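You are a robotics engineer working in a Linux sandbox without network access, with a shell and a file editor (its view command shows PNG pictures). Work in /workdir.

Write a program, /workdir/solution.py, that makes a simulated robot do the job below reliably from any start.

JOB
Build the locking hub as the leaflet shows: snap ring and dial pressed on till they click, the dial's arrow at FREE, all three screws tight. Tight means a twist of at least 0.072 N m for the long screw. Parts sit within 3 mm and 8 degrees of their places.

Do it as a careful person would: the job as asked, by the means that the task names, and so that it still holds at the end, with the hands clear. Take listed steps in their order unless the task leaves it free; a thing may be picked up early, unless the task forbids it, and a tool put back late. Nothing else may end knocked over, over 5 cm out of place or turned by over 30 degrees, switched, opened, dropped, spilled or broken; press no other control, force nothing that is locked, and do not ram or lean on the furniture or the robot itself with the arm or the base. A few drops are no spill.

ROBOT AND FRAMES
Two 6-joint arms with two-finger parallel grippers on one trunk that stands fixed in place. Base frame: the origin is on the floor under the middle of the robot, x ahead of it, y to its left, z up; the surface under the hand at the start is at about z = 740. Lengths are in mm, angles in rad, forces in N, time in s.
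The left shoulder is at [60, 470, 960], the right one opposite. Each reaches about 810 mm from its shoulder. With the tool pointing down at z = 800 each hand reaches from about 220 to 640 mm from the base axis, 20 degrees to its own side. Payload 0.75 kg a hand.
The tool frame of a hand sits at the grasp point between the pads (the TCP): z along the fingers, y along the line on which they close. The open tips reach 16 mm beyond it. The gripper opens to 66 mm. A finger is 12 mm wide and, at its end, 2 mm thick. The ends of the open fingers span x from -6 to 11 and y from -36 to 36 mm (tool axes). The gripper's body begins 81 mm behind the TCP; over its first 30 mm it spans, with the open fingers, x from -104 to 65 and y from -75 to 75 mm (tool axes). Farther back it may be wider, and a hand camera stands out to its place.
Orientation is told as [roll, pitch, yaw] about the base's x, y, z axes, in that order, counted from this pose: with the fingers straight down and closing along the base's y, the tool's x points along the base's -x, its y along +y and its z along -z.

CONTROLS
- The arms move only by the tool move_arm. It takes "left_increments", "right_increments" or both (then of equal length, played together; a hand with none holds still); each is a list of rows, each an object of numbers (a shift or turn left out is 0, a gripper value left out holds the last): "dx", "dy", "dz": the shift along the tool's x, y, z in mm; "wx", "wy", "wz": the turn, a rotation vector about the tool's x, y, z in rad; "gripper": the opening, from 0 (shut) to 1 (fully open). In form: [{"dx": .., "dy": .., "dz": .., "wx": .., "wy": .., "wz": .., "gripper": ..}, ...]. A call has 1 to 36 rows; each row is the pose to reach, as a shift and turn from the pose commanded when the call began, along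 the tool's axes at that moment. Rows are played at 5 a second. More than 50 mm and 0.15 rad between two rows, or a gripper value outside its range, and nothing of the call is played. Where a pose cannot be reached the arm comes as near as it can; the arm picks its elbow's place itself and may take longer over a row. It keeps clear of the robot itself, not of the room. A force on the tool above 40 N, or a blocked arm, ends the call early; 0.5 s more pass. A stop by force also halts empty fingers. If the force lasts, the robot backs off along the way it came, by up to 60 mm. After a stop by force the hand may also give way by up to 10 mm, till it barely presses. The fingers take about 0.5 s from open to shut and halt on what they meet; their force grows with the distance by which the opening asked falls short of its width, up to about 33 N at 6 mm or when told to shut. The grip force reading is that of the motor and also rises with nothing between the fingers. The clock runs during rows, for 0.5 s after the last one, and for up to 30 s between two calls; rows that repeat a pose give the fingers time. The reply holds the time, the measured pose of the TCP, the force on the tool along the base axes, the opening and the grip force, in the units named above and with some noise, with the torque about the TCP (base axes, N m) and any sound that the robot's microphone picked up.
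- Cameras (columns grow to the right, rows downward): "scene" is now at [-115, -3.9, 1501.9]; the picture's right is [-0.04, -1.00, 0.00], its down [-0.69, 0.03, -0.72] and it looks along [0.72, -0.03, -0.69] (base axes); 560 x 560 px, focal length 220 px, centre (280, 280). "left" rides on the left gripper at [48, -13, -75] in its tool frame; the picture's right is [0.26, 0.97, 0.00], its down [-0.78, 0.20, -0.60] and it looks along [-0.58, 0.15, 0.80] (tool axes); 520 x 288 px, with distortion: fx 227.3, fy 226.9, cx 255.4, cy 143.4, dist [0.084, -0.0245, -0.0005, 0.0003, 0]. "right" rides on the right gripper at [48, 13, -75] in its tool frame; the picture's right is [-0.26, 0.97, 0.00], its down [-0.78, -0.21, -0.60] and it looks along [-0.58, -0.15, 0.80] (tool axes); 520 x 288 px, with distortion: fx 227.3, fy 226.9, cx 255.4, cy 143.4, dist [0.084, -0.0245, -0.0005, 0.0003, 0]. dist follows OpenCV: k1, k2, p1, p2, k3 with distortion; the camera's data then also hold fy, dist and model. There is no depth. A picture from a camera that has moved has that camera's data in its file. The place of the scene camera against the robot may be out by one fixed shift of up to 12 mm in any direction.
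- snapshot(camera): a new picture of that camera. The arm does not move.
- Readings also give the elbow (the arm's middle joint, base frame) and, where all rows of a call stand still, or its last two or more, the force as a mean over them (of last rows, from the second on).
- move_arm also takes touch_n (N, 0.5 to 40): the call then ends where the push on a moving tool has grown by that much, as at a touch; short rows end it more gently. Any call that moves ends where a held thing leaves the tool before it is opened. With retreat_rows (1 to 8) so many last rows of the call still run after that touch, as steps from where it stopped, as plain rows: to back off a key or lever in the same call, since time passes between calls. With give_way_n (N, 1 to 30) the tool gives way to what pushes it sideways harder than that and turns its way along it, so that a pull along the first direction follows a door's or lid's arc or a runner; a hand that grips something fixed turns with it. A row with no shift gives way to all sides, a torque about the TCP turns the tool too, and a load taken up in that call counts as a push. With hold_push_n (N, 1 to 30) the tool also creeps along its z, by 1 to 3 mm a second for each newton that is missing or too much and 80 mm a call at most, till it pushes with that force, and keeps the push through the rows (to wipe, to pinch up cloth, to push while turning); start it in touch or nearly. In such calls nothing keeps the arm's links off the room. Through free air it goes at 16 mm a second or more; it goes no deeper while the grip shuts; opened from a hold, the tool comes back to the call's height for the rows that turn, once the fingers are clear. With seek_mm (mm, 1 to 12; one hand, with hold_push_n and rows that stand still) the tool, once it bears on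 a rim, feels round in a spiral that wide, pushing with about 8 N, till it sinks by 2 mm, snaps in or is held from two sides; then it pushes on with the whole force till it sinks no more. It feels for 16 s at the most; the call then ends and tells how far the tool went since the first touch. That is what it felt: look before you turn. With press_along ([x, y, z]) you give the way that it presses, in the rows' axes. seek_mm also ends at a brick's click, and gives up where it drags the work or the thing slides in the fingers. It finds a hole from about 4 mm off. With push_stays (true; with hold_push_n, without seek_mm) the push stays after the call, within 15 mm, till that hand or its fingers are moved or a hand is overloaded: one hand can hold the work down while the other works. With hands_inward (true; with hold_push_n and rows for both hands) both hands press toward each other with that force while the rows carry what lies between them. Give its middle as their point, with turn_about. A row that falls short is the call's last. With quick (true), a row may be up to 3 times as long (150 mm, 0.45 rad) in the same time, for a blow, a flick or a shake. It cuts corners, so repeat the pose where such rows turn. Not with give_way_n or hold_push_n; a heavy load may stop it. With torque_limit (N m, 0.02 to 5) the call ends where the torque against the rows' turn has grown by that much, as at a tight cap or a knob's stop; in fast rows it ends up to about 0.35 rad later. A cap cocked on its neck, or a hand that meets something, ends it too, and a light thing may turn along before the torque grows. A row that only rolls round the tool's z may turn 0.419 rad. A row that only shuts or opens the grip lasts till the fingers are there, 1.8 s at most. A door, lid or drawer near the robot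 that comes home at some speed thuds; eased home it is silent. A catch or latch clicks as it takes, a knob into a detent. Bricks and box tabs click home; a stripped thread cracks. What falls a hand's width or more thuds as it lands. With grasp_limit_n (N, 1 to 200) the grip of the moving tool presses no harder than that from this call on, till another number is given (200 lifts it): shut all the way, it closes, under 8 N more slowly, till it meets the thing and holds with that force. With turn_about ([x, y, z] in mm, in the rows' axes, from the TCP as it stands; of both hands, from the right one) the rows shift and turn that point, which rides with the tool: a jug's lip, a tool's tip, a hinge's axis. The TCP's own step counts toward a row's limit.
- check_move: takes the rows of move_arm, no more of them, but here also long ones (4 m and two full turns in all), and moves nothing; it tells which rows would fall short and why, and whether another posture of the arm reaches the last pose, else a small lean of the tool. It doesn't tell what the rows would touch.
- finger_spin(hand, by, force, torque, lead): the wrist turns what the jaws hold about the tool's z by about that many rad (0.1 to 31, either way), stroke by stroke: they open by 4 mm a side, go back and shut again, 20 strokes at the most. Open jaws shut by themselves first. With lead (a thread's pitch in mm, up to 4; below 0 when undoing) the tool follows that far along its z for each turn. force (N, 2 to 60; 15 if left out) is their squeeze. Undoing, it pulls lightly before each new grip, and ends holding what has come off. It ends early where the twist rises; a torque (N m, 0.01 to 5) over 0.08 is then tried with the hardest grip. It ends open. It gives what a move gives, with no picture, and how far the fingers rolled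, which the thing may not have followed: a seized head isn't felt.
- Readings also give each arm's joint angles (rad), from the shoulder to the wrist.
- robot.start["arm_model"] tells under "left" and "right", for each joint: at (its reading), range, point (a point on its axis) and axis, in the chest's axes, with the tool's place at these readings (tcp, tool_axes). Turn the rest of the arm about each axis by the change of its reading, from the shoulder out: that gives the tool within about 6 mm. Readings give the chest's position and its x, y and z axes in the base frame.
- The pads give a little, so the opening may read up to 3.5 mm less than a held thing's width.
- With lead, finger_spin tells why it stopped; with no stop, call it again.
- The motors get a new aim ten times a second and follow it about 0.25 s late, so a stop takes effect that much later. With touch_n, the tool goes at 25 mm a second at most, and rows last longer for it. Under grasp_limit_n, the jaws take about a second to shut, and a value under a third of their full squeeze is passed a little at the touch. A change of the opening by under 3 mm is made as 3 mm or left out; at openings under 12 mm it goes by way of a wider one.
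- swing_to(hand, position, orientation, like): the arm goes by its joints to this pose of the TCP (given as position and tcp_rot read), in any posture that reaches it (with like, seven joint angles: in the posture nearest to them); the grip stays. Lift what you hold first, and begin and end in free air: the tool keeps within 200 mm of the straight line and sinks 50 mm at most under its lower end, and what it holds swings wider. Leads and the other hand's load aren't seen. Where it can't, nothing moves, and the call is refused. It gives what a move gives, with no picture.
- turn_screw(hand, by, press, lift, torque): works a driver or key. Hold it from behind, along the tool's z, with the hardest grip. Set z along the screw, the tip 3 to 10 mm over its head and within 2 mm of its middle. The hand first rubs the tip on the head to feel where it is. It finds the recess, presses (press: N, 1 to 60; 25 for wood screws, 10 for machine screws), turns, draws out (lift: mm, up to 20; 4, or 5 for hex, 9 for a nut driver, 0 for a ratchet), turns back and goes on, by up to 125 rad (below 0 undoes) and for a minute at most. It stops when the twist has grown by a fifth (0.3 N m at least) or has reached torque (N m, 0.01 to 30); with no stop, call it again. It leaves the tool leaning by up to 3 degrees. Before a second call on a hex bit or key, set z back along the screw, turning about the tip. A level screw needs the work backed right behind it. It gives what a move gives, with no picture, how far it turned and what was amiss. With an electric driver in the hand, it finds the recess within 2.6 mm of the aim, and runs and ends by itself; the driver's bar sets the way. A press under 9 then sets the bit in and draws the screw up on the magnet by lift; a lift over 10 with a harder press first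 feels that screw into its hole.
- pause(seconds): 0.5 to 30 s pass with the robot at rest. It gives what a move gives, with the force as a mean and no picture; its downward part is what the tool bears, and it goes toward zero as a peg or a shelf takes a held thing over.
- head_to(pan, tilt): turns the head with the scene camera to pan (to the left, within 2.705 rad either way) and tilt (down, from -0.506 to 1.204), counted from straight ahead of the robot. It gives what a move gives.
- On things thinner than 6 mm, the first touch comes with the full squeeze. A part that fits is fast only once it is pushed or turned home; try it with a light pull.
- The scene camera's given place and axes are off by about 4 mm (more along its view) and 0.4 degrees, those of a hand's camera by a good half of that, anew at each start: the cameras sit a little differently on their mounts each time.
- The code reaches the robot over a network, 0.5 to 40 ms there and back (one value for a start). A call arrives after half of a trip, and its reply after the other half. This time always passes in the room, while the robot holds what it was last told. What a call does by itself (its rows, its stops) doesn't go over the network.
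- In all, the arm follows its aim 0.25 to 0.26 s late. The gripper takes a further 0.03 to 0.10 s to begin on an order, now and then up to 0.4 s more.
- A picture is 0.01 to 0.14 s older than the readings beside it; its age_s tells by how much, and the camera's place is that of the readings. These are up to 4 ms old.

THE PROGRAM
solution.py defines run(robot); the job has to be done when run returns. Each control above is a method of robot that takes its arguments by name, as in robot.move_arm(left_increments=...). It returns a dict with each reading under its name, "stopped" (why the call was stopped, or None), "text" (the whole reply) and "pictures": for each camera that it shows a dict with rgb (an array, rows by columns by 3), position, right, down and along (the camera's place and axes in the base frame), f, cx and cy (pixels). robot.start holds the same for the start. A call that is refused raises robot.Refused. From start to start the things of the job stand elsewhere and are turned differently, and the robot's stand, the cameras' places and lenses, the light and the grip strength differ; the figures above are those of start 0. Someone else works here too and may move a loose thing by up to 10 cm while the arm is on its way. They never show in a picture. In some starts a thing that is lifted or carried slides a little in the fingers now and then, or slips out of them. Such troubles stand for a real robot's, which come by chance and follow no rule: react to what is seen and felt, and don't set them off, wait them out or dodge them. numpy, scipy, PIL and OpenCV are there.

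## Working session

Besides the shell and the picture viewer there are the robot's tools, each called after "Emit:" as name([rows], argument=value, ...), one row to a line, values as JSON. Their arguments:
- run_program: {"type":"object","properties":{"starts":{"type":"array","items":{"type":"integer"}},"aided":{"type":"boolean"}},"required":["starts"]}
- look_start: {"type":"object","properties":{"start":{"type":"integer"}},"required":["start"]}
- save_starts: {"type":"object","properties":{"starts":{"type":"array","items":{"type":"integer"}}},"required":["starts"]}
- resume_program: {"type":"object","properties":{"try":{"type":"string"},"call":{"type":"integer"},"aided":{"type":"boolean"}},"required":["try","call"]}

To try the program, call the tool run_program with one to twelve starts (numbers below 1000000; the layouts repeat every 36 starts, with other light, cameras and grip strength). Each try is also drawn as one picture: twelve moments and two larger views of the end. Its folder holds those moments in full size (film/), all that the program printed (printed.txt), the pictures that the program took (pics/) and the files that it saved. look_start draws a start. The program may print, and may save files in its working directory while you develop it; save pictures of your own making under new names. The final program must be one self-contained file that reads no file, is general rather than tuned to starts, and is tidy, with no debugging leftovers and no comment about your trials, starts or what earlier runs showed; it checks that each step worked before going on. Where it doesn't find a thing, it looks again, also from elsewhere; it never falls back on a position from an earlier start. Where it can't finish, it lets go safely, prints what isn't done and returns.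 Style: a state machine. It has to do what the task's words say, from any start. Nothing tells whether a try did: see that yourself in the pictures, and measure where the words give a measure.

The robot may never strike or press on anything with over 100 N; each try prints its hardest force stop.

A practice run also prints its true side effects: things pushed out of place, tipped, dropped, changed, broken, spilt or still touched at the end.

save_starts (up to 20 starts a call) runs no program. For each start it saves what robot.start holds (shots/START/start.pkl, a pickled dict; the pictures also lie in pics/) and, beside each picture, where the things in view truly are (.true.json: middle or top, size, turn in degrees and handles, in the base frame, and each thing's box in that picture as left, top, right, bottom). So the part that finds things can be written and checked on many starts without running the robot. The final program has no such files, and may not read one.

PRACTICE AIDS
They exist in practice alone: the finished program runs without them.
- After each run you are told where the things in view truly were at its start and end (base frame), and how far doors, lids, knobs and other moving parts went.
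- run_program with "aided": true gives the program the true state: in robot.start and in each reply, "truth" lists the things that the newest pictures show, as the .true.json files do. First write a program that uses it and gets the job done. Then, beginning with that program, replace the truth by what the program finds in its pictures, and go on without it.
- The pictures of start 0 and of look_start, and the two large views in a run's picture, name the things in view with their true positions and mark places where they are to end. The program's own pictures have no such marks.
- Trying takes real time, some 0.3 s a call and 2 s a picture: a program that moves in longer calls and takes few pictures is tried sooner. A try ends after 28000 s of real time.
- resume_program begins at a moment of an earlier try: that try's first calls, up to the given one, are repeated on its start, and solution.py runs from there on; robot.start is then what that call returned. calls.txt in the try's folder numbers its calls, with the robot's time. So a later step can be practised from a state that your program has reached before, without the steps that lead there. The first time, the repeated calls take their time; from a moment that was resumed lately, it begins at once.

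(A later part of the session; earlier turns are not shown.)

```bash
cd /workdir; cat src/h_work.py
```

```text
# ---------------------------------------------------------------- the bench

OFFSET_DOUBT = np.array([0.03, 0.015, 0.02, 0.035, 0.04, 0.035, 8.0, 8.0, 5.0])
SIGHTING_DOUBT = [0.25, 0.25, 0.3, 0.003, 0.003, 0.002]
SURE, SEEN, FAINT, UNSEEN = 0.72, 0.55, 0.44, 0.33
ROOM = 22.0
TRUNK = block(np.eye(4), 886.0, half=(166, 800))
TABLE_TOP = block(pose([500, 0, 0]), TABLE, half=(900, 900))
HEAD_ROOM = block(pose([500, 0, 0]), 840.0, half=(900, 900))
FINGER_GAP = 17.0
OVER_COVER = 56.0
SHOVE_STEP, SHOVE_GAP = 4.0, 8.0


def keep_turn(part, T, like):
    """Of the poses in which a part looks just as at T, the one that is turned most like another."""
    turn = yaw_of(inv(T) @ like)
    return T @ pose(R=rot_z(turn - wrap(turn, part.period) if part.period else turn))


class Hold:
    """A part in a hand, with its pose in the tool's frame."""

    def __init__(self, part, pose, width):
        self.part, self.pose, self.width = part, pose, width

    def nose(self):
        return (self.pose @ self.part.nose)[:3, 3]


class Move:
    """How a part is taken next, and where to: to a place on the table, or, with none, to the hub at some turn."""

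    def __init__(self, worth, arm, grip, turn=0.0, place=None, dragged=False):
        self.worth, self.arm, self.grip, self.turn, self.place, self.dragged = worth, arm, grip, turn, place, dragged
        self.axes = None


NO_MOVE = Move(-9.0, None, None)


def best_move(moves):
    return max(moves, key=lambda move: move.worth, default=NO_MOVE)


class Bench:
    """What is known of the bench and of the arms' errors, and the ways that the hands can take over it."""

    def __init__(self, robot):
        left, right = self.arms = [Arm(robot, "left"), Arm(robot, "right")]
        left.partner, right.partner = right, left
        self.parts, self.driver, self.fitted = list_parts(), make_driver(), []
        self.base, self.sightings = Thing(BASE, None), []
        self.floors, self.holders, self.tall = [], {}, [HEAD_ROOM]
        self.tabletop, self.margin = None, None
        self.setbacks, self.chance = 0, np.random.default_rng(0)

    def loose(self):
        return [part for part in (*self.parts, self.driver) if part not in self.fitted]

    def whim(self, shape=()):
        """Something to add to the worth of choices, so that after a setback another one gets its turn."""
        return self.chance.normal(0, min(0.06 * self.setbacks, 0.25), shape)

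    # -- room

    def outline(self, part, shrink=0.0):
        hull = part.hull(part.pose)
        middle = hull.mean(0)
        if lying(part.pose):
            along = rot_z(np.arctan2(part.pose[1, 2], part.pose[0, 2]))
            return block(pose(middle, along), hull[:, 2].max(), half=(part.height / 2, part.radius))
        return block(pose(middle), hull[:, 2].max() - shrink, np.hypot(*(hull - middle)[:, :2].T).max() - shrink)

    def surroundings(self, without=None):
        """All that the hands have to keep clear of, but for the hub."""
        loose = [part for part in self.loose() if part is not without and part.pose is not None]
        return [TABLE_TOP, TRUNK, *self.floors, *self.holders.values(), *self.tall, *map(self.outline, loose)]

    def hub(self, shrink=0.0):
        """The hub as far as it is built."""
        if self.base.pose is None:
            return []
        T = self.base.pose
        return [block(T, FLANGE - 18, half=(59, 71)), block(T, FLANGE - shrink, 48), block(T, FLANGE + 33 - shrink, 9),
                *[self.outline(part, shrink) for part in self.fitted]]

    def blocks(self, without=None):
        return self.surroundings(without) + self.hub()

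    def grounds(self):
        """What a part could rest on."""
        plate = block(self.base.pose, FLANGE - 22, half=(59, 71))
        return np.array([TABLE_TOP, *self.floors, plate, block(self.base.pose, FLANGE, 48)])

    def grounded(self, part):
        """A part's pose, moved onto what it rests on if it was measured a little over or under that."""
        hull, grounds = part.hull(part.pose), self.grounds()
        lowest = hull[hull[:, 2].argmin()]
        place = lowest if part.leans(part.pose) else hull.mean(0)
        rises = grounds[gaps(np.r_[place[:2], TABLE - 1], grounds) < 0, 6] - lowest[2]
        rise = min(rises[rises > rises.max() - 7], key=abs)
        return shifted(part.pose, UP * rise) if -7 < rise < 10 and part is not self.driver else part.pose

    def routes(self, arm, T, opening):
        """Paths to a pose: those with room enough, from the lowest on, and at last the roomiest."""
        points, blocks = bulk(arm, opening or 0.0), self.blocks(arm.held and arm.held.part)

        def room(poses):
            return np.minimum(clearance(poses, points, blocks), apart(poses, points, arm.partner) - 10.0).min()

        tight, routes = min(ROOM, room(np.array([arm.tool, T])) + 5.0), []
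        for detour, levels in (([], (0, *range(810, 1021, 30))), ([arm.rest], (0, 900, 990))):
            for level in levels:
                stops = [arm.raised(arm.tool, level), *detour, arm.raised(T, level)]
                across = [q for a, b in zip(stops, stops[1:]) for q in arm.joint_path(arm.joints(a), arm.joints(b))]
                path = arm.line_path(arm.tool, stops[0], 25.0) + across + arm.line_path(stops[-1], T, 20.0)
                routes.append((min(room(np.array([arm.true_pose(q) for q in across])), ROOM if level or detour else tight), path))
                if routes[-1][0] >= ROOM:
                    yield path
                    if level > 880:
                        break
        yield max(routes, key=lambda route: route[0])[1]

    def travel(self, arm, goals, opening=None):
        """Takes a hand, over everything on the way, to a pose or to the first of some poses that it can get to."""
        blocks, first = self.blocks(arm.held and arm.held.part), None
        if not len(goals):
            raise Trouble("there is no room for the hand")
        for T in np.reshape(goals, (-1, 4, 4))[:10]:
            narrow = arm.held or clearance(T, bulk(arm, opening or 0.0), blocks) < ROOM - 5.0
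            near = arm.raised(T, T[2, 3] + 20.0) if narrow else T
            paths = self.routes(arm, near, opening)
            first = first or (T, narrow, next(self.routes(arm, near, opening)))
            path = next(filter(arm.can_follow, paths), None)
            if path:
                break
        else:
            T, narrow, path = first
            say('  NO CHECKED WAY')
        stopped = arm.follow(path, opening)
        if stopped == OUT_OF_REACH or narrow and not stopped:
            stopped = norm(arm.miss(T, PINCH)) > 60.0 or arm.line(T, 8.0)
        if stopped and (stopped != OUT_OF_REACH or norm(arm.miss(T, PINCH)) > 12.0):
            raise Trouble("the hand was stopped on its way")
        return T

    def park(self, arm):
        self.travel(arm, arm.rest)

    def use(self, arm):
        """Clears the other hand out of this one's way."""
        other = arm.partner
        if other.tool[1, 3] * -other.sign < 370 or other.tool[2, 3] < 940:
            self.park(other)

    # -- the hub, and the arms' errors

    def landmarks(self):
        """What the hub is known by in a picture, and the rest of it."""
        marks = [part for part in self.fitted if part.shape in (BODY, CLUTCH, CAM, COVER)]
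        return [self.base, *marks], [part for part in self.fitted if part not in marks]

    def locate(self, arm, picture, q, span, sigmas, hiding=()):
        """Finds the hub in a picture taken with joints q, and takes that into the estimate of the arms' errors."""
        marks, rest = self.landmarks()
        doubts = {picture: doubt(sigmas, picture, self.base.pose)}
        found = peaks(BASE, picture, [self.base.pose], span, 4, self.fitted)
        starts = [self.base.pose @ inv(T) @ picture.pose for T in found]
        fit = max((Fit(marks, [picture], doubts, (8, 5, 3, 2), {picture: start}, hiding=[*rest, *hiding])
                   for start in starts), key=Fit.score)
        say('  hub', arm.side, 'pic', picture.index, 'score %.2f' % fit.score(), untwist(inv(self.base.pose) @ picture.pose @ inv(fit.poses[picture]) @ self.base.pose) * DEG)
        note(fit)
        if fit.score() < SEEN:
            return None
        picture.pose = fit.poses[picture]
        covariance = 0.3 * fit.covariance(picture) + doubt(SIGHTING_DOUBT, picture, self.base.pose)
        self.sightings.append((arm, q, inv(picture.pose) @ self.base.pose, np.linalg.inv(np.linalg.cholesky(covariance))))
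        return picture.pose

    def calibrate(self, base_doubt=1e-3):
        """Finds the arms' errors, and the base's place if that is in doubt, from all sightings of the hub."""
        base = np.r_[self.base.pose[:2, 3], yaw_of(self.base.pose)]
        scale, believed = np.r_[OFFSET_DOUBT, OFFSET_DOUBT, base_doubt * np.array([1, 1, 0.01])], np.r_[np.zeros(18), base]

        def misses(x):
            self.base.pose = pose([x[18], x[19], FLANGE], rot_z(x[20]))
            for arm, offsets in zip(self.arms, (x[:9], x[9:18])):
                arm.offsets, arm.trim = offsets, np.eye(4)
            world = inv(self.base.pose)
            return np.concatenate([(x - believed) / scale] + [weight @ untwist(seen @ world @ arm.true_pose(q) @ arm.mount)
                                                              for arm, q, seen, weight in self.sightings])

        start = np.r_[self.arms[0].offsets, self.arms[1].offsets, base]
        left = misses(least_squares(misses, start, x_scale=scale, loss="soft_l1", f_scale=2.0, max_nfev=12).x)
        say('  calibrated', len(self.sightings), 'rms %.2f' % np.sqrt((left[21:] ** 2).mean()), *[arm.offsets * np.r_[[100] * 6, 1, 1, 1] for arm in self.arms], self.base.pose[:2, 3])
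        for arm in self.arms:
            arm.set_trim(np.eye(4))

    # -- plans

    def free_spots(self, part, dragged):
        """Free places on the table that a part can be carried or dragged to: the roomiest near a few handy points."""
        grid, blocks = self.tabletop, self.blocks(part)[1:]
        room = np.minimum(gaps(grid, blocks).min(1), self.margin - 25.0) - part.radius
        wishes = self.base.pose[:3, 3] * [1, 0, 1] + [[-150, y, 0] for y in (0, 90, -90, 220, -220, 380, -380)]
        merits = [np.minimum(room, 45) - 0.3 * np.linalg.norm(grid - wish, axis=1) - 1e6 * (room < 14) for wish in wishes]
        if dragged:
            way = part.pose[:3, 3] + np.linspace(0, 1, 24)[:, None, None] * (grid - part.pose[:3, 3])
            rooms = gaps(way, blocks).min(2) - part.radius
            barred = (rooms.min(0) < np.minimum(rooms[0] - 1.0, 7.0)) | (room < 10)
            merits = [np.minimum(room, 25) - np.linalg.norm(grid - arm.shoulder, axis=1) - 1e6 * barred
                      - cost * np.linalg.norm(grid - part.pose[:3, 3], axis=1) for arm in self.arms for cost in (0.2, 0.5, 0.7)]
        return [pose(grid[k]) for k in sorted({int(merit.argmax()) for merit in merits if merit.max() > -1e5})]

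    def comfort(self, part, poses, lift, opening):
        """For each arm, how comfortable these poses are for the hand that takes a part."""
        outside, hub = self.surroundings(part), self.hub(1.5)
        return np.array([ease(arm, poses, lift, hand_points(opening), outside, hub) for arm in self.arms])

    def route(self, part):
        """The first move of the best way to bring a part home: at once, or set down once or twice on the way."""
        grips, worth, lifts = all_grips(part)

        def turned(E):
            return np.array([np.roll(E, -k, 1) for k in range(len(HEADINGS))])

        def both(A, B, allowed=lifts):
            return np.where((np.minimum(A, B) >= 0) & allowed, np.minimum(A, B) + 0.15 * np.maximum(A, B) + worth, -9)

        def best(value, step=1, spot=None, dragged=False):
            value = value + self.whim(value.shape) / 2 + self.whim((2, 1, 1))
            k, side, heading, j = np.unravel_index(value.argmax(), value.shape)
            place = None if spot is None else spot @ TURNS[k]
            return Move(value.max(), self.arms[side], grips[heading, j], HEADINGS[k * step], place, dragged)

        here = self.comfort(part, part.pose @ grips, self.lift(part) + 5, part.opening)
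        here = np.minimum(here, np.maximum(here - 1.2 * abs((part.pose @ grips)[..., 2, 1]), 0))
        step = max(1, round(part.period / HEADINGS[1]))
        homes = turned(self.comfort(part, self.goal(part, part.free) @ grips, part.entry - part.free + 25, part.span + 4))[::step]
        moves = [best(both(here, homes), step)]
        if moves[0].worth < 1.5 and part.shape is not SCREW:
            slides = not lifts.all() and part.pose[2, 3] < TABLE + 4
            spots = [(spot, dragged) for dragged in (False, True)[:1 + slides] for spot in self.free_spots(part, dragged)]
            tables = [turned(self.comfort(part, spot @ grips, 30, part.opening)) for spot, _ in spots]
            last = [both(E, homes.max(0)).max((1, 2, 3)) for E in tables]
            slight = (abs(wrap(HEADINGS - yaw_of(part.pose))) < 0.6)[:, None, None, None]
            for (spot, dragged), E, end in zip(spots, tables, last):
                first = both(here, E, slight if dragged else lifts)
                further = [(E, end), max(zip(tables, last), key=lambda pair: pair[1].max())]
                later = np.array([max(np.minimum(both(A, B).max((1, 2, 3)), e).max() for B, e in further) for A in E])
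                toil = dragged * norm((spot - part.pose)[:2, 3]) / 1000
                for cost, onward in ((0.35 + toil, end[:, None, None, None]), (0.7 + toil, later[:, None, None, None])):
                    moves.append(best(np.minimum(first, onward) + 0.1 * (first + onward - 4) - cost, 1, spot, dragged))
        return best_move(moves)

    def raising(self, part, T):
        """The first move for a rod that lies at T: slantwise to the hub or to stand on the table, or else to lie handier."""
        grips, moves = lying_grips(part, T), []
        slantwise = grips[:, 2, 2] < -0.48

        def comfort(places, lift=30.0):
            return self.comfort(part, places[:, None] @ grips, lift, part.opening)

        def low(places):
            E = comfort(places)
            return E + 0.7 * (E >= 0)

        release = part.free + max(part.low - min(map(tips_height, grips[slantwise])), 0)
        homes = np.where(slantwise, comfort(self.goal(part, release) @ TURNS, part.entry - release + 25), -1)
        here, options = low(T[None]), [(0.0, [None] * len(TURNS), homes)]
        for spot in self.free_spots(part, False):
            places = np.array([part.laid(turn[:3, :3] @ T[:3, :3], spot[:3, 3]) for turn in TURNS])
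            onward = np.minimum(low(places), homes.max(1, keepdims=True)).max((0, 2))
            options.append((0.7, places, np.minimum(low(places), onward[:, None])))
            if part.shape is PIN:
                options.append((0.4, spot @ TURNS, np.where(slantwise, comfort(spot @ TURNS), -1)))
        for cost, places, E in options:
            value = np.where(np.minimum(here, E) >= 0, np.minimum(here, E) + 0.15 * (here + E - 4), -9) - cost
            value += 0.6 * -grips[:, 2, 2] * slantwise + self.whim(value.shape) / 2
            side, k, j = np.unravel_index(value.argmax(), value.shape)
            moves.append(Move(value.max(), self.arms[side], grips[j], HEADINGS[k], places[k]))
        return best_move(moves)

    def shove_along(self, part, way):
        """The longest and handiest push along a direction that the shut fingertips can give a part."""
        middle, points, others = part.hull(part.pose).mean(0), hand_points(0.0), self.blocks(part)
        steps, moves = np.outer(np.arange(-part.radius - 45, 60, SHOVE_STEP), way), []
        rooms = gaps(middle + steps[steps @ way > 0], others[1:]).min(1) - part.radius
        most = first_of(rooms < min(rooms[0] - 2.0, 6.0))
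        for arm, turn, lean in product(self.arms, np.arange(-0.6, 0.61, 0.15), LEANS[1::2] if most > 6 else []):
            T = pinch_pose(middle + UP * 0.2 * part.height, arm.azimuth(middle) + turn, lean)
            poses = shifted(np.tile(T, (len(steps), 1, 1)), steps)
            poses = poses[max((clearance(poses, points, [self.outline(part)]) < 6.0).argmax() - 1, 0):][:most]
            comfort = ease(arm, poses, 20, points, others, self.hub())
            count = first_of(comfort < 0)
            if count > 6:
                moves.append(Move(count / 10 + comfort[:count].mean() - 0.3 * lean, arm, inv(part.pose) @ poses[0],
                                  place=shifted(part.pose, way * (SHOVE_STEP * (count - 1) - SHOVE_GAP))))
        return best_move(moves)

    def shoving(self, part):
        """For a part that no hand can take: the push that leaves it best placed."""
        start, moves = part.pose, [self.shove_along(part, polar(1.0, angle)) for angle in HEADINGS[::2]]
        for move in moves:
            if move.arm:
                part.pose, remoteness = move.place, min(norm(move.place[:3, 3] - arm.shoulder) for arm in self.arms)
                move.worth, part.pose = max(self.route(part).worth, -0.8) + 0.1 * move.worth + 1 - remoteness / 500, start
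        return best_move(moves)

    def way_down(self, arm, grip):
        """The handiest place at which the held part can be stood on the table with this grip."""
        part, moves = arm.held.part, []
        for spot in self.free_spots(part, False):
            comfort = ease(arm, spot @ TURNS @ grip, 30, hand_points(part.opening), self.surroundings(), self.hub())
            moves.append(Move(comfort.max() + self.whim(), arm, grip, 0.0, spot @ TURNS[comfort.argmax()]))
        return best_move(moves)

    def finger_stroke(self, screw):
        """The hand and the poses with which the fingers turn a screw farthest in one stroke."""
        T = self.goal(screw, OVER_COVER - screw.low)
        points, blocks = hand_points(FINGER_GAP), self.surroundings()
        strokes = [(arm, lean, longest_arc(arm, swing(arm, T, grip_pose(screw, 0, lean)), points, blocks, 4.0))
                   for arm in self.arms for lean in LEANS[2:]]
        arm, _, poses = max(strokes, key=lambda stroke: min(SWING_STEP * len(stroke[2]), 2.0) - stroke[1] + self.whim())
        say('  stroke', arm.side, 'lean', _, 'span', round(np.degrees(SWING_STEP * len(poses))))
        return arm, poses[max(len(poses) // 2 - 18, 0):][:36]

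    def driver_grip(self, screws):
        """The grip on the driver with which it is likeliest to get these screws tight."""
        driver, blocks, moves = self.driver, self.surroundings(self.driver), []
        for arm in self.arms:
            for lean in np.arange(0.3, 1.16, 0.05):
                grips = np.array([grip_pose(driver, heading, lean) for heading in HEADINGS])
                comfort = ease(arm, driver.pose @ grips, 50, hand_points(driver.opening), blocks, self.hub())
                arcs = [longest_arc(arm, swing(arm, self.goal(screw, driver.entry), grips[0], driver.give),
                                    hand_points(driver.span), blocks, 2.0) for screw in screws]
                for grip, value in zip(grips[comfort > 0], comfort[comfort > 0]):
                    odds = [screw.prospect(arc @ inv(grip))[0] for screw, arc in zip(screws, arcs)]
                    worth = sum(odds) + max(odds) + 0.2 * min(value, 1.4) - 0.15 * lean
                    moves.append(Move(worth + self.whim() / 6, arm, grip))
        return best_move(moves)

    def driver_arc(self, arm, screw):
        """The poses through which the held driver can sweep clockwise on a screw."""
        poses = swing(arm, self.goal(screw, self.driver.entry), inv(arm.held.pose), self.driver.give)
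        return longest_arc(arm, poses, hand_points(arm.width), self.surroundings(), -1.0) @ arm.held.pose

    def cover_handle(self, arm, cover):
        """The screw hole by which, and the tool's axes with which, the shut fingertips can best turn the cover.

        The hole that lies square to the lugs tips the cover least.
        """
        options = []
        for place, lean in product(SCREW_PLACES, LEANS[5:]):
            hole = place + UP * cover.height
            poses = np.array([pinch_pose(apply(cover.pose, hole), heading, lean) for heading in HEADINGS])
            comfort = ease(arm, poses, 20, hand_points(0.0), self.surroundings(cover), self.hub())
            worth = comfort + 0.5 * abs(poses[:, :3, 1] @ unit(np.cross(UP, place))) - 0.5 * lean - abs(place[1]) / 25
            options += [(value + self.whim(), (hole, T[:3, :3])) for value, T in zip(worth, poses)]
        return best_of(options)[1]

    def lift(self, part):
        """How far a part must rise to be clear of what it stands in or on."""
        blocks = np.array(self.blocks(part))
        under = gaps(np.r_[part.pose[:2, 3], TABLE - 1], blocks) < 0
        return max(20.0, blocks[under, 6].max() + 8.0 - part.pose[2, 3])

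    def goal(self, part, height, turn=0.0):
        """The pose of a part that is lined up with its mate, at a height over the flange."""
        mate = next((other for other in self.fitted if other.shape is part.mate), self.base)
        frame = self.base.pose if mate is self.base else mate.pose @ inv(mate.home)
        place = apply(frame, [*part.home[:2, 3], part.entry])
        return pose([place[0], place[1], FLANGE + height], rot_z(yaw_of(self.base.pose) + turn))

    def vantage(self, arm, part, R):
        """Poses with about these axes from which the hand's camera sees a part a little from the side, the best first."""
        blocks, clutter, hull = self.blocks(), Clutter(self.blocks(part)), part.hull(part.pose)
        P = np.vstack([hull[1::2], 0.3 * hull[::2] + 0.7 * hull[1::2], 0.7 * hull[::2] + 0.3 * hull[1::2]])
        top, views = apply(part.pose, [0, 0, (0.5 if lying(part.pose) else 0.8) * part.height]), []
        for turn, nod, side, ahead in product((0, 0.5, -0.5), (0, 0.3, 0.55), (45, -45), (0, 14)):
            axes = rot_z(turn) @ R @ rot_y(nod)
            T = watch_pose(arm, axes, top + axes @ [-ahead, side, 0], 135 + part.radius, blocks)
            seen = np.mean([arm.sees(T, P + shift) for shift in 5 * np.vstack([np.eye(3), -np.eye(3)])], 0)
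            seen = (seen * ~clutter.hides(P, apply(T, arm.mount[:3, 3]))).mean()
            views.append((abs(turn) + 0.8 * nod + T[2, 3] / 100 - 4 * seen - 0.1 * min(arm.slack(T), 0) + 3 * self.whim(), T))
        return ranked(views)

    def views_down(self, arm, point):
        """Poses from which a hand's camera looks down on a point from close by, each with how far it is from plumb."""
        points, blocks, views = hand_points(OPENING), self.blocks(), []
        for heading, lean, ahead in product(HEADINGS[::2], np.arange(-1.0, 0.5, 0.1), (-18, 0, 18)):
            R, sight = tool_axes(heading, lean), np.array([ahead, 0.0, 38.0]) - arm.mount[:3, 3]
            T = pose(point - R @ (arm.mount[:3, 3] + sight), R)
            views.append((np.arccos(-unit(sight) @ R[2]) + 0.001 * abs(ahead) + self.whim() / 3, T))
        return [(cost, T) for cost, T in views if arm.slack(T) > 4 and clearance(T, points, blocks) > 8]

    def posts(self, arm, target, unlike=None):
        """Where the other hand can watch this one at work on a point, the best first; maybe unlike a camera's place."""
        eye, points, blocks = arm.partner, hand_points(OPENING)[::2, :3], self.blocks(arm.held and arm.held.part)
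        hand = apply(arm.tool, points)
        hand, spindle, posts = np.vstack([hand, hand + UP * 50, hand - UP * 25]), [self.hub()[2]], []
        off_centre = norm((target - self.base.pose[:3, 3])[:2]) > 8
        for distance in (200, 225, 250, 300):
            for turn, lean, T in viewpoints(eye, (target + self.base.pose[:3, 3]) / 2, distance, blocks):
                room, ray = cdist(apply(T, points), hand).min(), unit(apply(T, eye.mount[:3, 3]) - target)
                crosswise = abs(unit(ray[:2]) @ arm.tool[:2, 1])
                hidden = off_centre and gaps(target + ray * np.arange(15, 60, 5)[:, None], spindle).min() < 8
                worth = min(room, 62) / 10 + 2 * crosswise - 2 * hidden - 2 * abs(lean - 0.45) - 0.4 * abs(turn) - distance / 80
                if unlike is not None:
                    worth += 8 * min(norm(ray - unit(unlike - target)), 0.7)
                posts.append((3 * self.whim() - worth, T))
        return ranked(posts)
```

```bash
cd /workdir; cat src/c_arm.py; sed -n 1,160p src/e_shapes.py | grep -n "class Part" 
```

```text
# ---------------------------------------------------------------- arms

OPENING = 66.0
ROW_KEYS = ("dx", "dy", "dz", "wx", "wy", "wz")
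FRICTION = np.array([0.0022, 0.014, 0.006, 0.002, 0.003, 0.003])
REVERSAL = np.array([0.0008, 0.004, 0.002, 0.0015, 0.0015, 0.0015])
STICKING = np.array([0.004, 0.018, 0.015, 0.012, 0.015])
OUT_OF_REACH = "out of reach"
PINCH = np.array([3.0, 0.0, 14.0])


class Trouble(Exception):
    """A step did not work out."""


class Arm(Chain):
    """Drives one arm to true poses.

    Each joint trails its motor's aim by a band of friction, so the aim leads in the way that the joint is
    to go. What is left of the miss after a free move goes into `command`, the pose believed commanded.
    """

    def __init__(self, robot, side):
        super().__init__(side)
        self.robot, self.side = robot, side
        self.mount, self.blank = nominal_mount(self.sign), None
        self.way = np.zeros(6)
        self.held, self.partner, self.heard = None, None, False
        self.rest = pose([300, -400 * self.sign, 980], tool_axes(0.2 * self.sign, 0))
        self.read(robot.start)
        self.goal = self.q.copy()
        self.command = self.nominal(self.q)

    def read(self, reply):
        roll, pitch, yaw = reply[self.side + "_tcp_rot"]
        self.q = self.solve(pose(reply[self.side + "_position"], rot_z(yaw) @ rot_y(pitch) @ rot_x(roll) @ TOOL_DOWN))
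        self.tool = self.true_pose(self.q)
        self.width = float(reply[self.side + "_gripper_width"])
        self.squeeze = float(reply[self.side + "_finger_force"])
        self.force = np.array(reply[self.side + "_wrist_force"], float)
        self.reply = reply
        self.heard |= any(line.startswith("heard") and ("snap" in line or "click" in line)
                          for line in reply["text"].splitlines())

    def rows(self, poses):
        """Poses as rows, whose turns run on past half a circle."""
        steps = [np.zeros(6)]
        for T in poses:
            step = untwist(inv(self.command) @ T)
            other_way = np.r_[step[:3], step[3:] - 2 * np.pi * unit(step[3:])]
            steps.append(min((step, other_way), key=lambda row: norm((row - steps[-1])[3:])))
        return [dict(zip(ROW_KEYS, map(float, step))) for step in steps[1:]]

    def can_follow(self, path):
        """Whether the robot finds a list of joint readings in reach, and clear of itself."""
        rows = self.rows([self.nominal(q) for q in path[::-1 - len(path) // 36][::-1]])
        return "fall short" not in self.robot.check_move(**{self.side + "_increments": rows})["text"]

    def play(self, aims, opening=None, **options):
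        """Plays poses as rows; tells why they were stopped, if they were."""
        poses = [self.command]
        for T in aims:
            step = untwist(inv(poses[-1]) @ T)
            n = int(np.ceil(max(norm(step[:3]) / 47.0, norm(step[3:]) / 0.14, 1e-6)))
            poses += [poses[-1] @ twist(step * k / n) for k in range(1, n)] + [T]
        for first in range(1, len(poses), 36):
            chunk = poses[first:first + 36]
            rows = self.rows(chunk)
            if opening is not None:
                rows[0]["gripper"] = float(np.clip(opening / OPENING, 0, 1))
            self.read(self.robot.move_arm(**{self.side + "_increments": rows}, **options))
            self.partner.read(self.reply)
            self.command = chunk[-1]
            stopped = self.reply["stopped"] or "as far as the arm can" in self.reply["text"] and OUT_OF_REACH
            if stopped:
                self.goal, self.command = self.q.copy(), self.nominal(self.q)
                return stopped
        return None

    def follow(self, path, opening=None, free=True, **options):
        """Runs through a list of joint readings. `free` tells that the tool touches nothing at the end."""
        aims, last = [], self.q if free else self.goal
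        for q in path:
            turning = np.where(np.sign(q - last) == self.way, True, abs(q - last) > REVERSAL)
            self.way, last = np.where(turning, np.sign(q - last), self.way), np.where(turning, q, last)
            aims.append(self.nominal(q + FRICTION * self.way))
        self.goal = path[-1]
        stopped = self.play(aims, opening, **options)
        if free and not stopped:
            here, wanted = self.nominal(self.q), self.nominal(self.goal)
            shift, turn = here[:3, 3] - wanted[:3, 3], rot_log(here[:3, :3] @ wanted[:3, :3].T)
            shift = np.clip(shift * (0.5 + 0.5 * abs(shift) / (abs(shift) + 3.0)), -8.0, 8.0)
            turn *= 0.4 + 0.5 * norm(turn) / (norm(turn) + 0.02)
            self.command = pose(self.command[:3, 3] + shift, rot_exp(turn) @ self.command[:3, :3])
        return stopped

    def line_path(self, start, end, speed):
        """Joint readings along a straight line, `speed` mm apart at most."""
        shift, turn = end[:3, 3] - start[:3, 3], rot_log(start[:3, :3].T @ end[:3, :3])
        n = int(np.ceil(max(norm(shift), 300.0 * norm(turn)) / speed - 1e-6))
        return [self.joints(pose(start[:3, 3] + shift * k / n, start[:3, :3] @ rot_exp(turn * k / n)))
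                for k in range(1, n + 1)]

    @staticmethod
    def joint_path(start, end, speed=42.0):
        """Joint readings from one posture to another, easing in and out."""
        n = int(np.ceil((abs(end - start) * [650, 650, 450, 300, 350, 300]).max() / speed)) + 2
        steps = np.cumsum(np.minimum(np.minimum(np.arange(1, n + 1), np.arange(n, 0, -1)), 3.0))
        return [start + (end - start) * s / steps[-1] for s in steps]

    def line(self, T, speed=20.0, opening=None, free=True, **options):
        path = self.line_path(self.tool if free else self.true_pose(self.goal), T, speed)
        return self.follow(path or [self.joints(T)], opening, free, **options)

    def miss(self, T, point):
        """By how much a point that rides on the tool is off the place where pose T would put it."""
        return apply(self.tool, point) - apply(T, point)

    def lead_in(self, T, point, drop, up):
        """A move of the joints that ends at a pose, coming down with a slight turn so that none of them sticks."""
        centre, turns = apply(T, point), [rot_exp(0.03 * unit(np.array(v) - 1.0)) for v in np.ndindex(3, 3, 3)]
        starts = np.array([pose(centre + up * drop + R @ (T[:3, 3] - centre), R @ T[:3, :3]) for R in turns])
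        moves = self.joints(T) - np.array([self.joints(S) for S in starts])
        slip = np.minimum(abs(moves[:, :5]) / STICKING, 1.3)
        overreach = np.maximum(self.stretch(starts) - FULL_STRETCH - 3.0, 0)
        return moves[(slip.min(1) + 0.2 * slip.mean(1) - overreach).argmax()]

    def approach(self, T, point, within, short=3.0, drop=14.0, up=UP):
        """Comes down toward a pose, again and again till a point of the tool stops close over its place.

        Gives the joint readings on this way as a function of the height over the pose.
        """
        q, move = self.joints(T), self.lead_in(T, point, drop, up)

        def way(height):
            return q - move * height / drop

        for k in range(6):
            if self.follow([way(1.1 * drop)] * 3 + [way(height) for height in np.linspace(drop, short, 6)[1:]]):
                raise Trouble("the hand met something on its way down")
            miss = self.miss(self.true_pose(self.goal), point)
            if norm(miss[:2]) < within + 0.1 * k and abs(miss[2]) < 1.0 + 0.3 * k:
                break
        say('   approach', k, miss @ rot_z(self.azimuth(T[:3, 3])))
        return way

    def sink(self, T, point, until, most):
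        """Goes down over a pose till a point of the tool is `until` over its place, or `most` N move it no farther."""
        height, push = self.miss(T, point)[2], 0.0
        while height > until and push <= most:
            if push:
                stopped = self.press(shifted(T, UP * (height - 1.0)), point, -UP * push, rows=2)
            else:
                stopped = self.line(shifted(T, UP * max(height - 6.0, until - 3.0)), 2.5, free=False)
            before, height = height, self.miss(T, point)[2]
            say('    push %.0f' % push, self.miss(T, point) @ rot_z(self.azimuth(T[:3, 3])), 'F', np.round(self.force @ rot_z(self.azimuth(T[:3, 3]))), 'w', self.width, extra(self.reply)[:80])
            if stopped:
                break
            push = max(push - 3.0, 0.0) if before - height > (0.7 if push else 2.5) else push + 3.0
        return height

    def relax(self):
        """Takes the load off the tool where it stands."""
        self.press(self.tool, PINCH, [0, 0, 0], rows=2)

    def rise(self, by):
        if self.line(self.raised(self.tool, self.tool[2, 3] + by), 6.0):
            raise Trouble("the hand did not come up freely")

    def press(self, T, point, force, torque=(0, 0, 0), rows=1, **options):
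        """Aims at a pose, and beyond it by as much as gives this load at a point of the tool and no other."""
        self.goal = self.joints(T)
        lead = FRICTION * self.way + self.strain(self.goal, point, np.array(force, float), np.array(torque, float))
        start, aim = self.solve(self.command), self.goal + lead
        return self.play([self.nominal(start + (aim - start) * k / rows) for k in range(1, rows + 1)], **options)

    def sweep(self, poses, point, force, **options):
        """Runs through poses while a point of the tool bears on something with this force."""
        aims = []
        for q in map(self.joints, poses):
            strain = self.strain(q, point, force, np.zeros(3))
            self.way, self.goal = np.sign(np.where(abs(q - self.goal) > REVERSAL, q - self.goal, strain)), q
            aims.append(self.nominal(q + strain + FRICTION * self.way * np.where(self.way * strain < 0, 0.6, 1.0)))
        return self.play(aims, **options)

    def draw(self, T, point, shift, push):
        """Draws a point of the tool, which bears down on something, from pose T by a level shift, as gently as it goes."""
        start, way, gone, pull = apply(self.tool, point), unit(shift), 0.0, 0.5
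        while gone < norm(shift) and pull < 1.5 * push:
            ahead = shifted(T, way * (gone + 1.0) + UP * (self.miss(T, point)[2] - 1.0))
            if self.sweep([ahead] * 2, point, way * pull - UP * push):
                break
            before, gone = gone, way @ (apply(self.tool, point) - start)
            pull += 0.4 * (gone - before < 0.5)
            say('    step pull %.1f gone %.1f of %.1f' % (pull, gone, norm(shift)), apply(self.tool, point) - start)

    def unwind(self):
        """If the wrist is straight, flipped or wound up, lifts the hand and swings the arm to its rest."""
        q = np.delete(self.reply[self.side + "_joint angles"], 2)
        if q[4] < 0.1 or abs(q[[3, 5]]).max() > 2.97:
            self.swing_to(np.clip(q - [0, 0.3, 0, 0, 0, 0], -2.97, 2.97))
            self.swing_to(self.joints(self.rest))

    def swing_to(self, q):
        T = self.nominal(q)
        angles = Rotation.from_matrix(T[:3, :3] @ TOOL_DOWN).as_euler("xyz")
        self.read(self.robot.swing_to(hand=self.side, position=T[:3, 3].tolist(), orientation=angles.tolist(),
                                      like=np.insert(q, 2, 0).tolist()))
        self.goal, self.command = q, T

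    def grip(self, opening, rows=3, **options):
        return self.play([self.command] * rows, opening, **options)

    def set_trim(self, trim):
        self.trim = twist(untwist(trim))
        self.tool = self.true_pose(self.q)

    def holds(self):
        """Whether the part that was taken is still between the fingers."""
        return bool(self.held) and self.squeeze > 4.0 and abs(self.width - self.held.width) < 2.0 + 0.1 * self.held.width

    def sees(self, T, P):
        """Which points the camera would see past the open fingers from pose T."""
        return self.blank.clear(self.blank.pixels(apply(inv(T @ self.mount), P)))

    def hulls(self):
        """The corners of the fingers' pieces, and of those of the hand behind them."""
        fingers = [points for hull in FINGER_HULLS for points in on_fingers(hull, self.width)]
        return [apply(self.tool, points) for points in fingers + HAND_HULLS]

    def learn_camera(self):
        """Measures how the camera sits on the hand, by the open fingers in its picture."""
        score, mount = fit_mount(self.robot.snapshot(camera=self.side)["pictures"][self.side], self.sign, self.width)
        say('mount', self.side, round(score, 2))
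        if score > 0.5:
            self.mount = mount
        self.blank = self.look()
        return score > 0.5

    def look(self, *others):
        """A picture from the hand's camera, with its own fingers and these other hands masked."""
        picture = Picture(self.robot.snapshot(camera=self.side)["pictures"][self.side], self.tool @ self.mount, self.side)
        for hull in self.hulls()[:-len(HAND_HULLS)] + [hull for other in others for hull in other.hulls()]:
            picture.cover(hull)
        return picture
79:class Part(Thing):
```

```bash
cd /workdir; cat src/f_plan.py; sed -n '/^class Part/,$p' src/e_shapes.py
```

```text
# ---------------------------------------------------------------- room and grips

HEADINGS = np.radians(np.arange(0, 360, 10))
LEANS = np.array([0.0, 0.1, 0.2, 0.28, 0.35, 0.42, 0.48, 0.54, 0.6, 0.66, 0.72, 0.78, 0.86, 0.94])
SLANTS = (-0.68, -0.6, -0.53, 0.0, 0.3, 0.55, 0.8, 0.88, 0.95)
TURNS = np.array([pose(R=rot_z(turn)) for turn in HEADINGS])
SWING_STEP = 0.06

# Points on the hand and its wrist, each with the room that it needs.
FINGER_POINTS = np.array([[x, y, 17.6 - s, 0.5 + 0.06 * s] for s in (0, 4, 9, 15, 23, 33, 45, 60, 80)
                          for x in np.linspace(-1.5 - 0.36 * s, 8.3 + 0.2 * s, 3)
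                          for y in (0.09 * s, min(2 + 0.4 * s, 24.0))])
BODY_POINTS = np.array([[x, y, -81, 5] for x in (-30, 0, 30) for y in np.arange(-75, 76, 15)]
                       + [[x, y, z, 4] for x, z in ((57, -68), (70, -85)) for y in (-27, -13, 0, 13, 27)]
                       + [[x, y, -81, 5] for x in (-104, -80, -55) for y in (-30, 0, 30)]
                       + [[0, 0, z, 42] for z in (-130, -165, -200)], float)
SIGHT_LINE = np.array([[48 - 45 * t, y * (1 - t), -75 + 89 * t, 2.0] for t in np.arange(0.15, 0.8, 0.08) for y in (-13, 13)])
PAD = np.array([[x, 0, 18.2 - 0.122 * (8.3 - x) - s] for s in np.arange(0, 9, 0.5)
                for x in np.linspace(-1.5 - 0.36 * s, 8.3 + 0.2 * s, 21)])


def hand_points(opening):
    fingers = [np.c_[points, FINGER_POINTS[:, 3]] for points in on_fingers(FINGER_POINTS[:, :3], opening)]
    return np.vstack([*fingers, BODY_POINTS])


def bulk(arm, opening=0.0):
    """Points on a hand and on what it holds, each with the room that it needs."""
    points = [hand_points(max(arm.width, opening))]
    if arm.held:
        hull = arm.held.part.hull(arm.held.pose)
        points.append(np.c_[np.vstack([hull, (hull[::2] + hull[1::2]) / 2]), np.full(36, 2.0)])
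    return np.vstack(points)


def apart(T, points, other):
    """The room that is left between a hand at poses T and the other hand."""
    P, others = carry(T, points), bulk(other)
    room = (cdist(P.reshape(-1, 3), apply(other.tool, others[:, :3])) - others[:, 3]).min(1)
    return (room.reshape(P.shape[:-1]) - points[:, 3]).min(-1)


def block(T, top, radius=0.0, half=(0, 0)):
    """Something that stands on the table: a box with rounded corners, or a cylinder."""
    return np.array([T[0, 3], T[1, 3], yaw_of(T), half[0], half[1], radius, top])


def gaps(P, blocks):
    """The distances from points to blocks; below zero inside."""
    x, y, yaw, half_x, half_y, radius, top = np.array(blocks).T
    dx, dy = P[..., :1] - x, P[..., 1:2] - y
    u = abs(dx * np.cos(yaw) + dy * np.sin(yaw)) - half_x
    v = abs(dy * np.cos(yaw) - dx * np.sin(yaw)) - half_y
    side = np.hypot(np.maximum(u, 0), np.maximum(v, 0)) + np.minimum(np.maximum(u, v), 0) - radius
    over = P[..., 2:3] - top
    return np.hypot(np.maximum(side, 0), np.maximum(over, 0)) + np.minimum(np.maximum(side, over), 0)


def clearance(T, points, blocks):
    """The room that is left round the hand at poses T."""
    blocks = np.array(blocks)
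    near = gaps(T[..., :3, 3].reshape(-1, 3), blocks).min(0)
    return (gaps(carry(T, points), blocks[near <= max(160.0, near.min())]).min(-1) - points[:, 3]).min(-1)


def pinch_pose(place, heading, lean):
    """The tool's pose with the lowest few millimetres of the pads round a place, and their ends level with it."""
    pad = PAD @ tool_axes(0, lean).T
    lowest = pad[:, 2].min()
    middle = pad[pad[:, 2] < lowest + 4.0, 0].mean()
    return pose(place - rot_z(heading) @ [middle, 0, lowest], tool_axes(heading, lean))


def grip_pose(part, heading, lean, side=1):
    """The tool's pose in the frame of a part that stands."""
    return pinch_pose(rot_z(heading) @ [0, side * part.aside, part.low], heading, lean)


def lying_grips(part, T):
    """The tool's poses in the frame of a rod that lies at T: near its upper end, with the fingertips just off the ground."""
    place = apply(T, [0, 0, part.height - (6.5 if part.shape is PIN else 11.0)]) - UP * (part.radius - 0.8)
    along = np.arctan2(T[1, 2], T[0, 2])
    return inv(T) @ np.array([pinch_pose(place, along + turn, lean) for turn in (0, np.pi) for lean in SLANTS])


def tips_height(T):
    """The height at which the fingertips end, in the frame that the tool's pose is given in."""
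    return apply(T, PAD)[:, 2].min()


def fingertip(R):
    """The point of the tool with which the shut fingers touch a level face."""
    heights = PAD @ R[2]
    return PAD[heights < heights.min() + 0.8].mean(0)


def swing(arm, T, grip, give=0.0):
    """The tool's poses as it turns clockwise about a part that it holds upright, or tipped by up to `give` to reach."""
    azimuth = arm.azimuth(T[:3, 3])
    turns = azimuth - heading_of(T @ grip) + np.arange(2.4, -2.4, -SWING_STEP)
    places = np.array([T @ pose(R=rot_z(turn)) for turn in turns])
    tips = np.clip((arm.stretch(places @ grip) - EASY_STRETCH) / 180.0, 0, give)
    places[:, :3, :3] = Rotation.from_rotvec(np.outer(tips, polar(1.0, azimuth - np.pi / 2))).as_matrix() @ places[:, :3, :3]
    return places @ grip


def all_grips(part):
    """A part's grips, by heading and then by side and lean, what each is worth in itself, and which can lift it."""
    sides = (1, -1) if part.aside else (1,)
    grips = np.array([[grip_pose(part, heading, lean, side) for side in sides for lean in LEANS] for heading in HEADINGS])
    allowed = np.where(abs(wrap(HEADINGS, np.pi)) >= part.avoid, 0.0, -9.0)
    leans = np.tile(LEANS, len(sides))
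    cost = 0.5 * np.minimum(leans / part.steep, 1) ** 2 + 3.0 * np.maximum(leans - 0.72, 0) * (leans <= part.steep)
    return grips, allowed[:, None] - cost, leans <= part.steep


def ease(arm, T, lift, points, blocks, close=()):
    """How comfortable working poses are, from 0 up to 2, or -1 where they will not do.

    The hand has to reach `lift` mm higher too. It should have room to `blocks`, and a clear view past them,
    and must not touch those in `close`.
    """
    slack = np.minimum(arm.slack(T), arm.slack(shifted(T, UP * lift)) + 3.0)
    value, reached = np.full(slack.shape, -1.0), slack >= 0
    if reached.any():
        T = T[reached]
        room = np.where(clearance(T, points, close) < 0, -1.0, clearance(T, points, blocks))
        comfort = np.sqrt(np.clip(slack[reached] / 28.0, 0, 1)) + np.sqrt(np.clip(room / 10.0, 0, 1))
        value[reached] = np.where(room < 0, -1.0, comfort * np.where(clearance(T, SIGHT_LINE, blocks) < 0, 0.6, 1.0))
    return value


def longest_arc(arm, poses, points, blocks, slack):
    """The longest run of these poses that an arm can pass through."""
    runs, count = ndimage.label((arm.slack(poses) > slack) & (clearance(poses, points, blocks) > 0))
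    return max([poses[runs == k + 1] for k in range(count)], key=len, default=poses[:0])


class Clutter(Thing):
    """Blocks, as something that hides other things in a picture."""

    def __init__(self, blocks):
        super().__init__(self, np.eye(4))
        self.blocks = np.array(blocks)

    def hides(self, P, eye):
        near = self.blocks[gaps(P.mean(0), self.blocks) < 140] if len(P) else []
        if not len(near):
            return np.zeros(len(P), bool)
        return gaps(P[:, None] + unit(eye - P)[:, None] * np.arange(1.4, 9.0, 0.6)[:, None] ** 2, near).min((1, 2)) < -1


def viewpoints(arm, target, distance, blocks, leans=(0.0, 0.15, 0.3, 0.45, 0.6, 0.75)):
    """Poses from which the hand's camera sees a point just beyond the open fingers, with their headings."""
    sight = unit(np.array([-17.0, 0.0, 50.0]) - arm.mount[:3, 3])
    points, views = hand_points(OPENING), []
    for lean in leans:
        for turn in np.arange(-1.2, 1.21, 0.2):
            R = tool_axes(arm.azimuth(target) + turn, lean)
            T = pose(target - R @ (arm.mount[:3, 3] + distance * sight), R)
            if arm.slack(T) > 6 and clearance(T, points, blocks) > 12:
                views.append((turn, lean, T))
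    return views


def watch_pose(arm, R, target, distance, blocks):
    """The pose with these axes from which the camera sees a point between the fingers, backed off till there is room."""
    sight = unit(np.array([10.0, 0.0, 52.0]) - arm.mount[:3, 3])
    T, points = pose(target - R @ (arm.mount[:3, 3] + distance * sight), R), hand_points(OPENING)
    for _ in range(30):
        if clearance(T, points, blocks) > 8:
            break
        T = shifted(T, UP * 2 - 2 * R[:, 2])
    return arm.raised(T, 0)
class Part(Thing):
    """A loose part, how it is gripped, and where it goes. Its pose is where it was last seen.

    period: the turn after which it looks the same (0 if round). span: its width between the fingers.
    aside: how far from its axis the fingers close. low: how far above its underside the fingertips end.
    avoid: how far the fingers must keep round from its lugs or keyways. steep: the most lean that it is lifted with.
    mate: the shape that it is aimed by. nose: how far above its underside it meets that.
    play, sway: how far off its mate's axis, and how far tilted, it may be when it is lowered.
    give: how far it may be tipped to ease the arm's reach.
    entry, free, seat: how high over the flange it meets its mate, is let go, and is at home.
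    push: the most force that it is lowered with. force: the most that it is pressed home with, if it has to be.
    cross: how the recess of a screw, or the driver's bit, was seen to be turned.
    """

    def __init__(self, name, shape, radius, height, span, low, entry, free, seat, period=0.0, aside=0.0, avoid=0.0,
                 steep=1.0, place=(0, 0), mate=BASE, nose=0.0, play=1.7, sway=0.12, squeeze=200.0, spare=7.0, push=3.0,
                 force=0.0, give=0.0):
        super().__init__(shape, None)
        self.name, self.radius, self.height, self.period, self.mate = name, radius, height, period, mate
        self.span, self.low, self.aside, self.avoid, self.steep, self.squeeze = span, low, aside, avoid, steep, squeeze
        self.entry, self.free, self.seat, self.play, self.push, self.force = entry, free, seat, play, push, force
        self.opening, self.lowest, self.nose, self.sway = min(span + 2 * spare, OPENING), low, pose(UP * nose), sway
        self.home, self.rod, self.give = pose([place[0], place[1], seat]), height > 3 * radius, give
        self.presses, self.coaxed, self.dropped, self.leads, self.doubted, self.cross = 0, 0, False, [], [], None

    def hull(self, T):
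        return apply(T, [polar(self.radius, a, z) for a in np.arange(12) * np.pi / 6 for z in (0, self.height)])

    def leans(self, T):
        return not self.rod and tilt_of(T) > 0.1

    def attitudes(self):
        """The axes that it may have at rest: standing, and, if it is a thin rod, lying."""
        turns = np.arange(12 if self.shape is PIN else 24) * np.pi / 12
        return [[np.eye(3)], [rot_z(turn) @ rot_y(np.pi / 2) for turn in turns]][:1 + (self.radius < 10)]

    def laid(self, R, place):
        """Its pose when it rests with these axes, with its middle over a place."""
        hull = self.hull(pose(R=R))
        return pose(place - np.r_[hull.mean(0)[:2], hull[:, 2].min()], R)


class Screw(Part):
    """owed: the turning that the fingers still have to give it. tries: how often the driver has been set on it."""

    def __init__(self, place):
        super().__init__("long screw", SCREW, 4.6, 64, 9.2, 57.5, 54, 4, -6, place=place, mate=COVER, push=6.0)
        self.owed, self.tries, self.tight = 14 * np.pi, 0, False

    def prospect(self, places):
        """Of the poses through which a driver can sweep clockwise, the best to begin with, after its odds.

        Every other try follows one that may have turned the screw, so that the recess's turn is not known.
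        """
        doubts = np.linspace(0, 1.35, 7) if self.tries % 2 else np.linspace(-0.28, 0.12, 7)
        idle = (yaw_of(places)[:, None] - self.cross + doubts) % (np.pi / 2)
        left = SWING_STEP * np.arange(len(places), 0, -1)[:, None] - idle
        odds = np.clip(left / 0.85, 0, 1).mean(1) * (1 - 4 * tilt_of(places)) - 0.1 * idle.mean(1) + 0.02 * left.mean(1)
        return best_of(zip(odds, places))


def list_parts():
    """The parts in the leaflet's order."""
    return [*[Part("dowel pin", PIN, 4, 26, 8, 15, 0, -8, -11, place=place, play=1.8, push=13.0, force=33.0)
              for place in PIN_PLACES],
            Part("bronze thrust washer", WASHER, 19, 4, 38, -2.5, 24, 5, 0, sway=0.3),
            Part("drive gear", GEAR, 19, 20, 38, 8, 33, 6, 4, period=np.pi / 3, push=6.0),
            Part("snap ring", SNAP_RING, 14, 6, 28, -0.5, 33, 27.5, 25, sway=0.3, force=36.0),
            Part("return spring", SPRING, 24.5, 26, 49, 15, 26, 2, 0, play=4.0, squeeze=12.0),
            Part("hub body", BODY, 45, 34, 15, 22, 15, 5, 0, period=2 * np.pi, aside=37.2, avoid=0.45),
            Part("clutch ring", CLUTCH, 33.5, 14, 59, 7.5, 34, 28.5, 26, period=np.pi, avoid=0.45),
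            Part("nylon cam", CAM, 27, 26, 14, 16, 40, 36, 35),
            Part("hub cover", COVER, 45, 20, 40.5, 13, 49, 49, 34, period=2 * np.pi, aside=25.0, steep=0.36, spare=3.0,
                 mate=CAM, nose=17.0, play=0.9, sway=0.25),
            *map(Screw, SCREW_PLACES),
            Part("hub dial", DIAL, 26.5, 25, 53, 2.5, 61, 57, 54, period=2 * np.pi, mate=CAM, spare=6.0, force=36.0)]


def make_driver():
    return Part("stubby screwdriver", DRIVER, 18, 95, 34, 72, 60, 59.5, 56, period=np.pi / 2, give=0.07)
```

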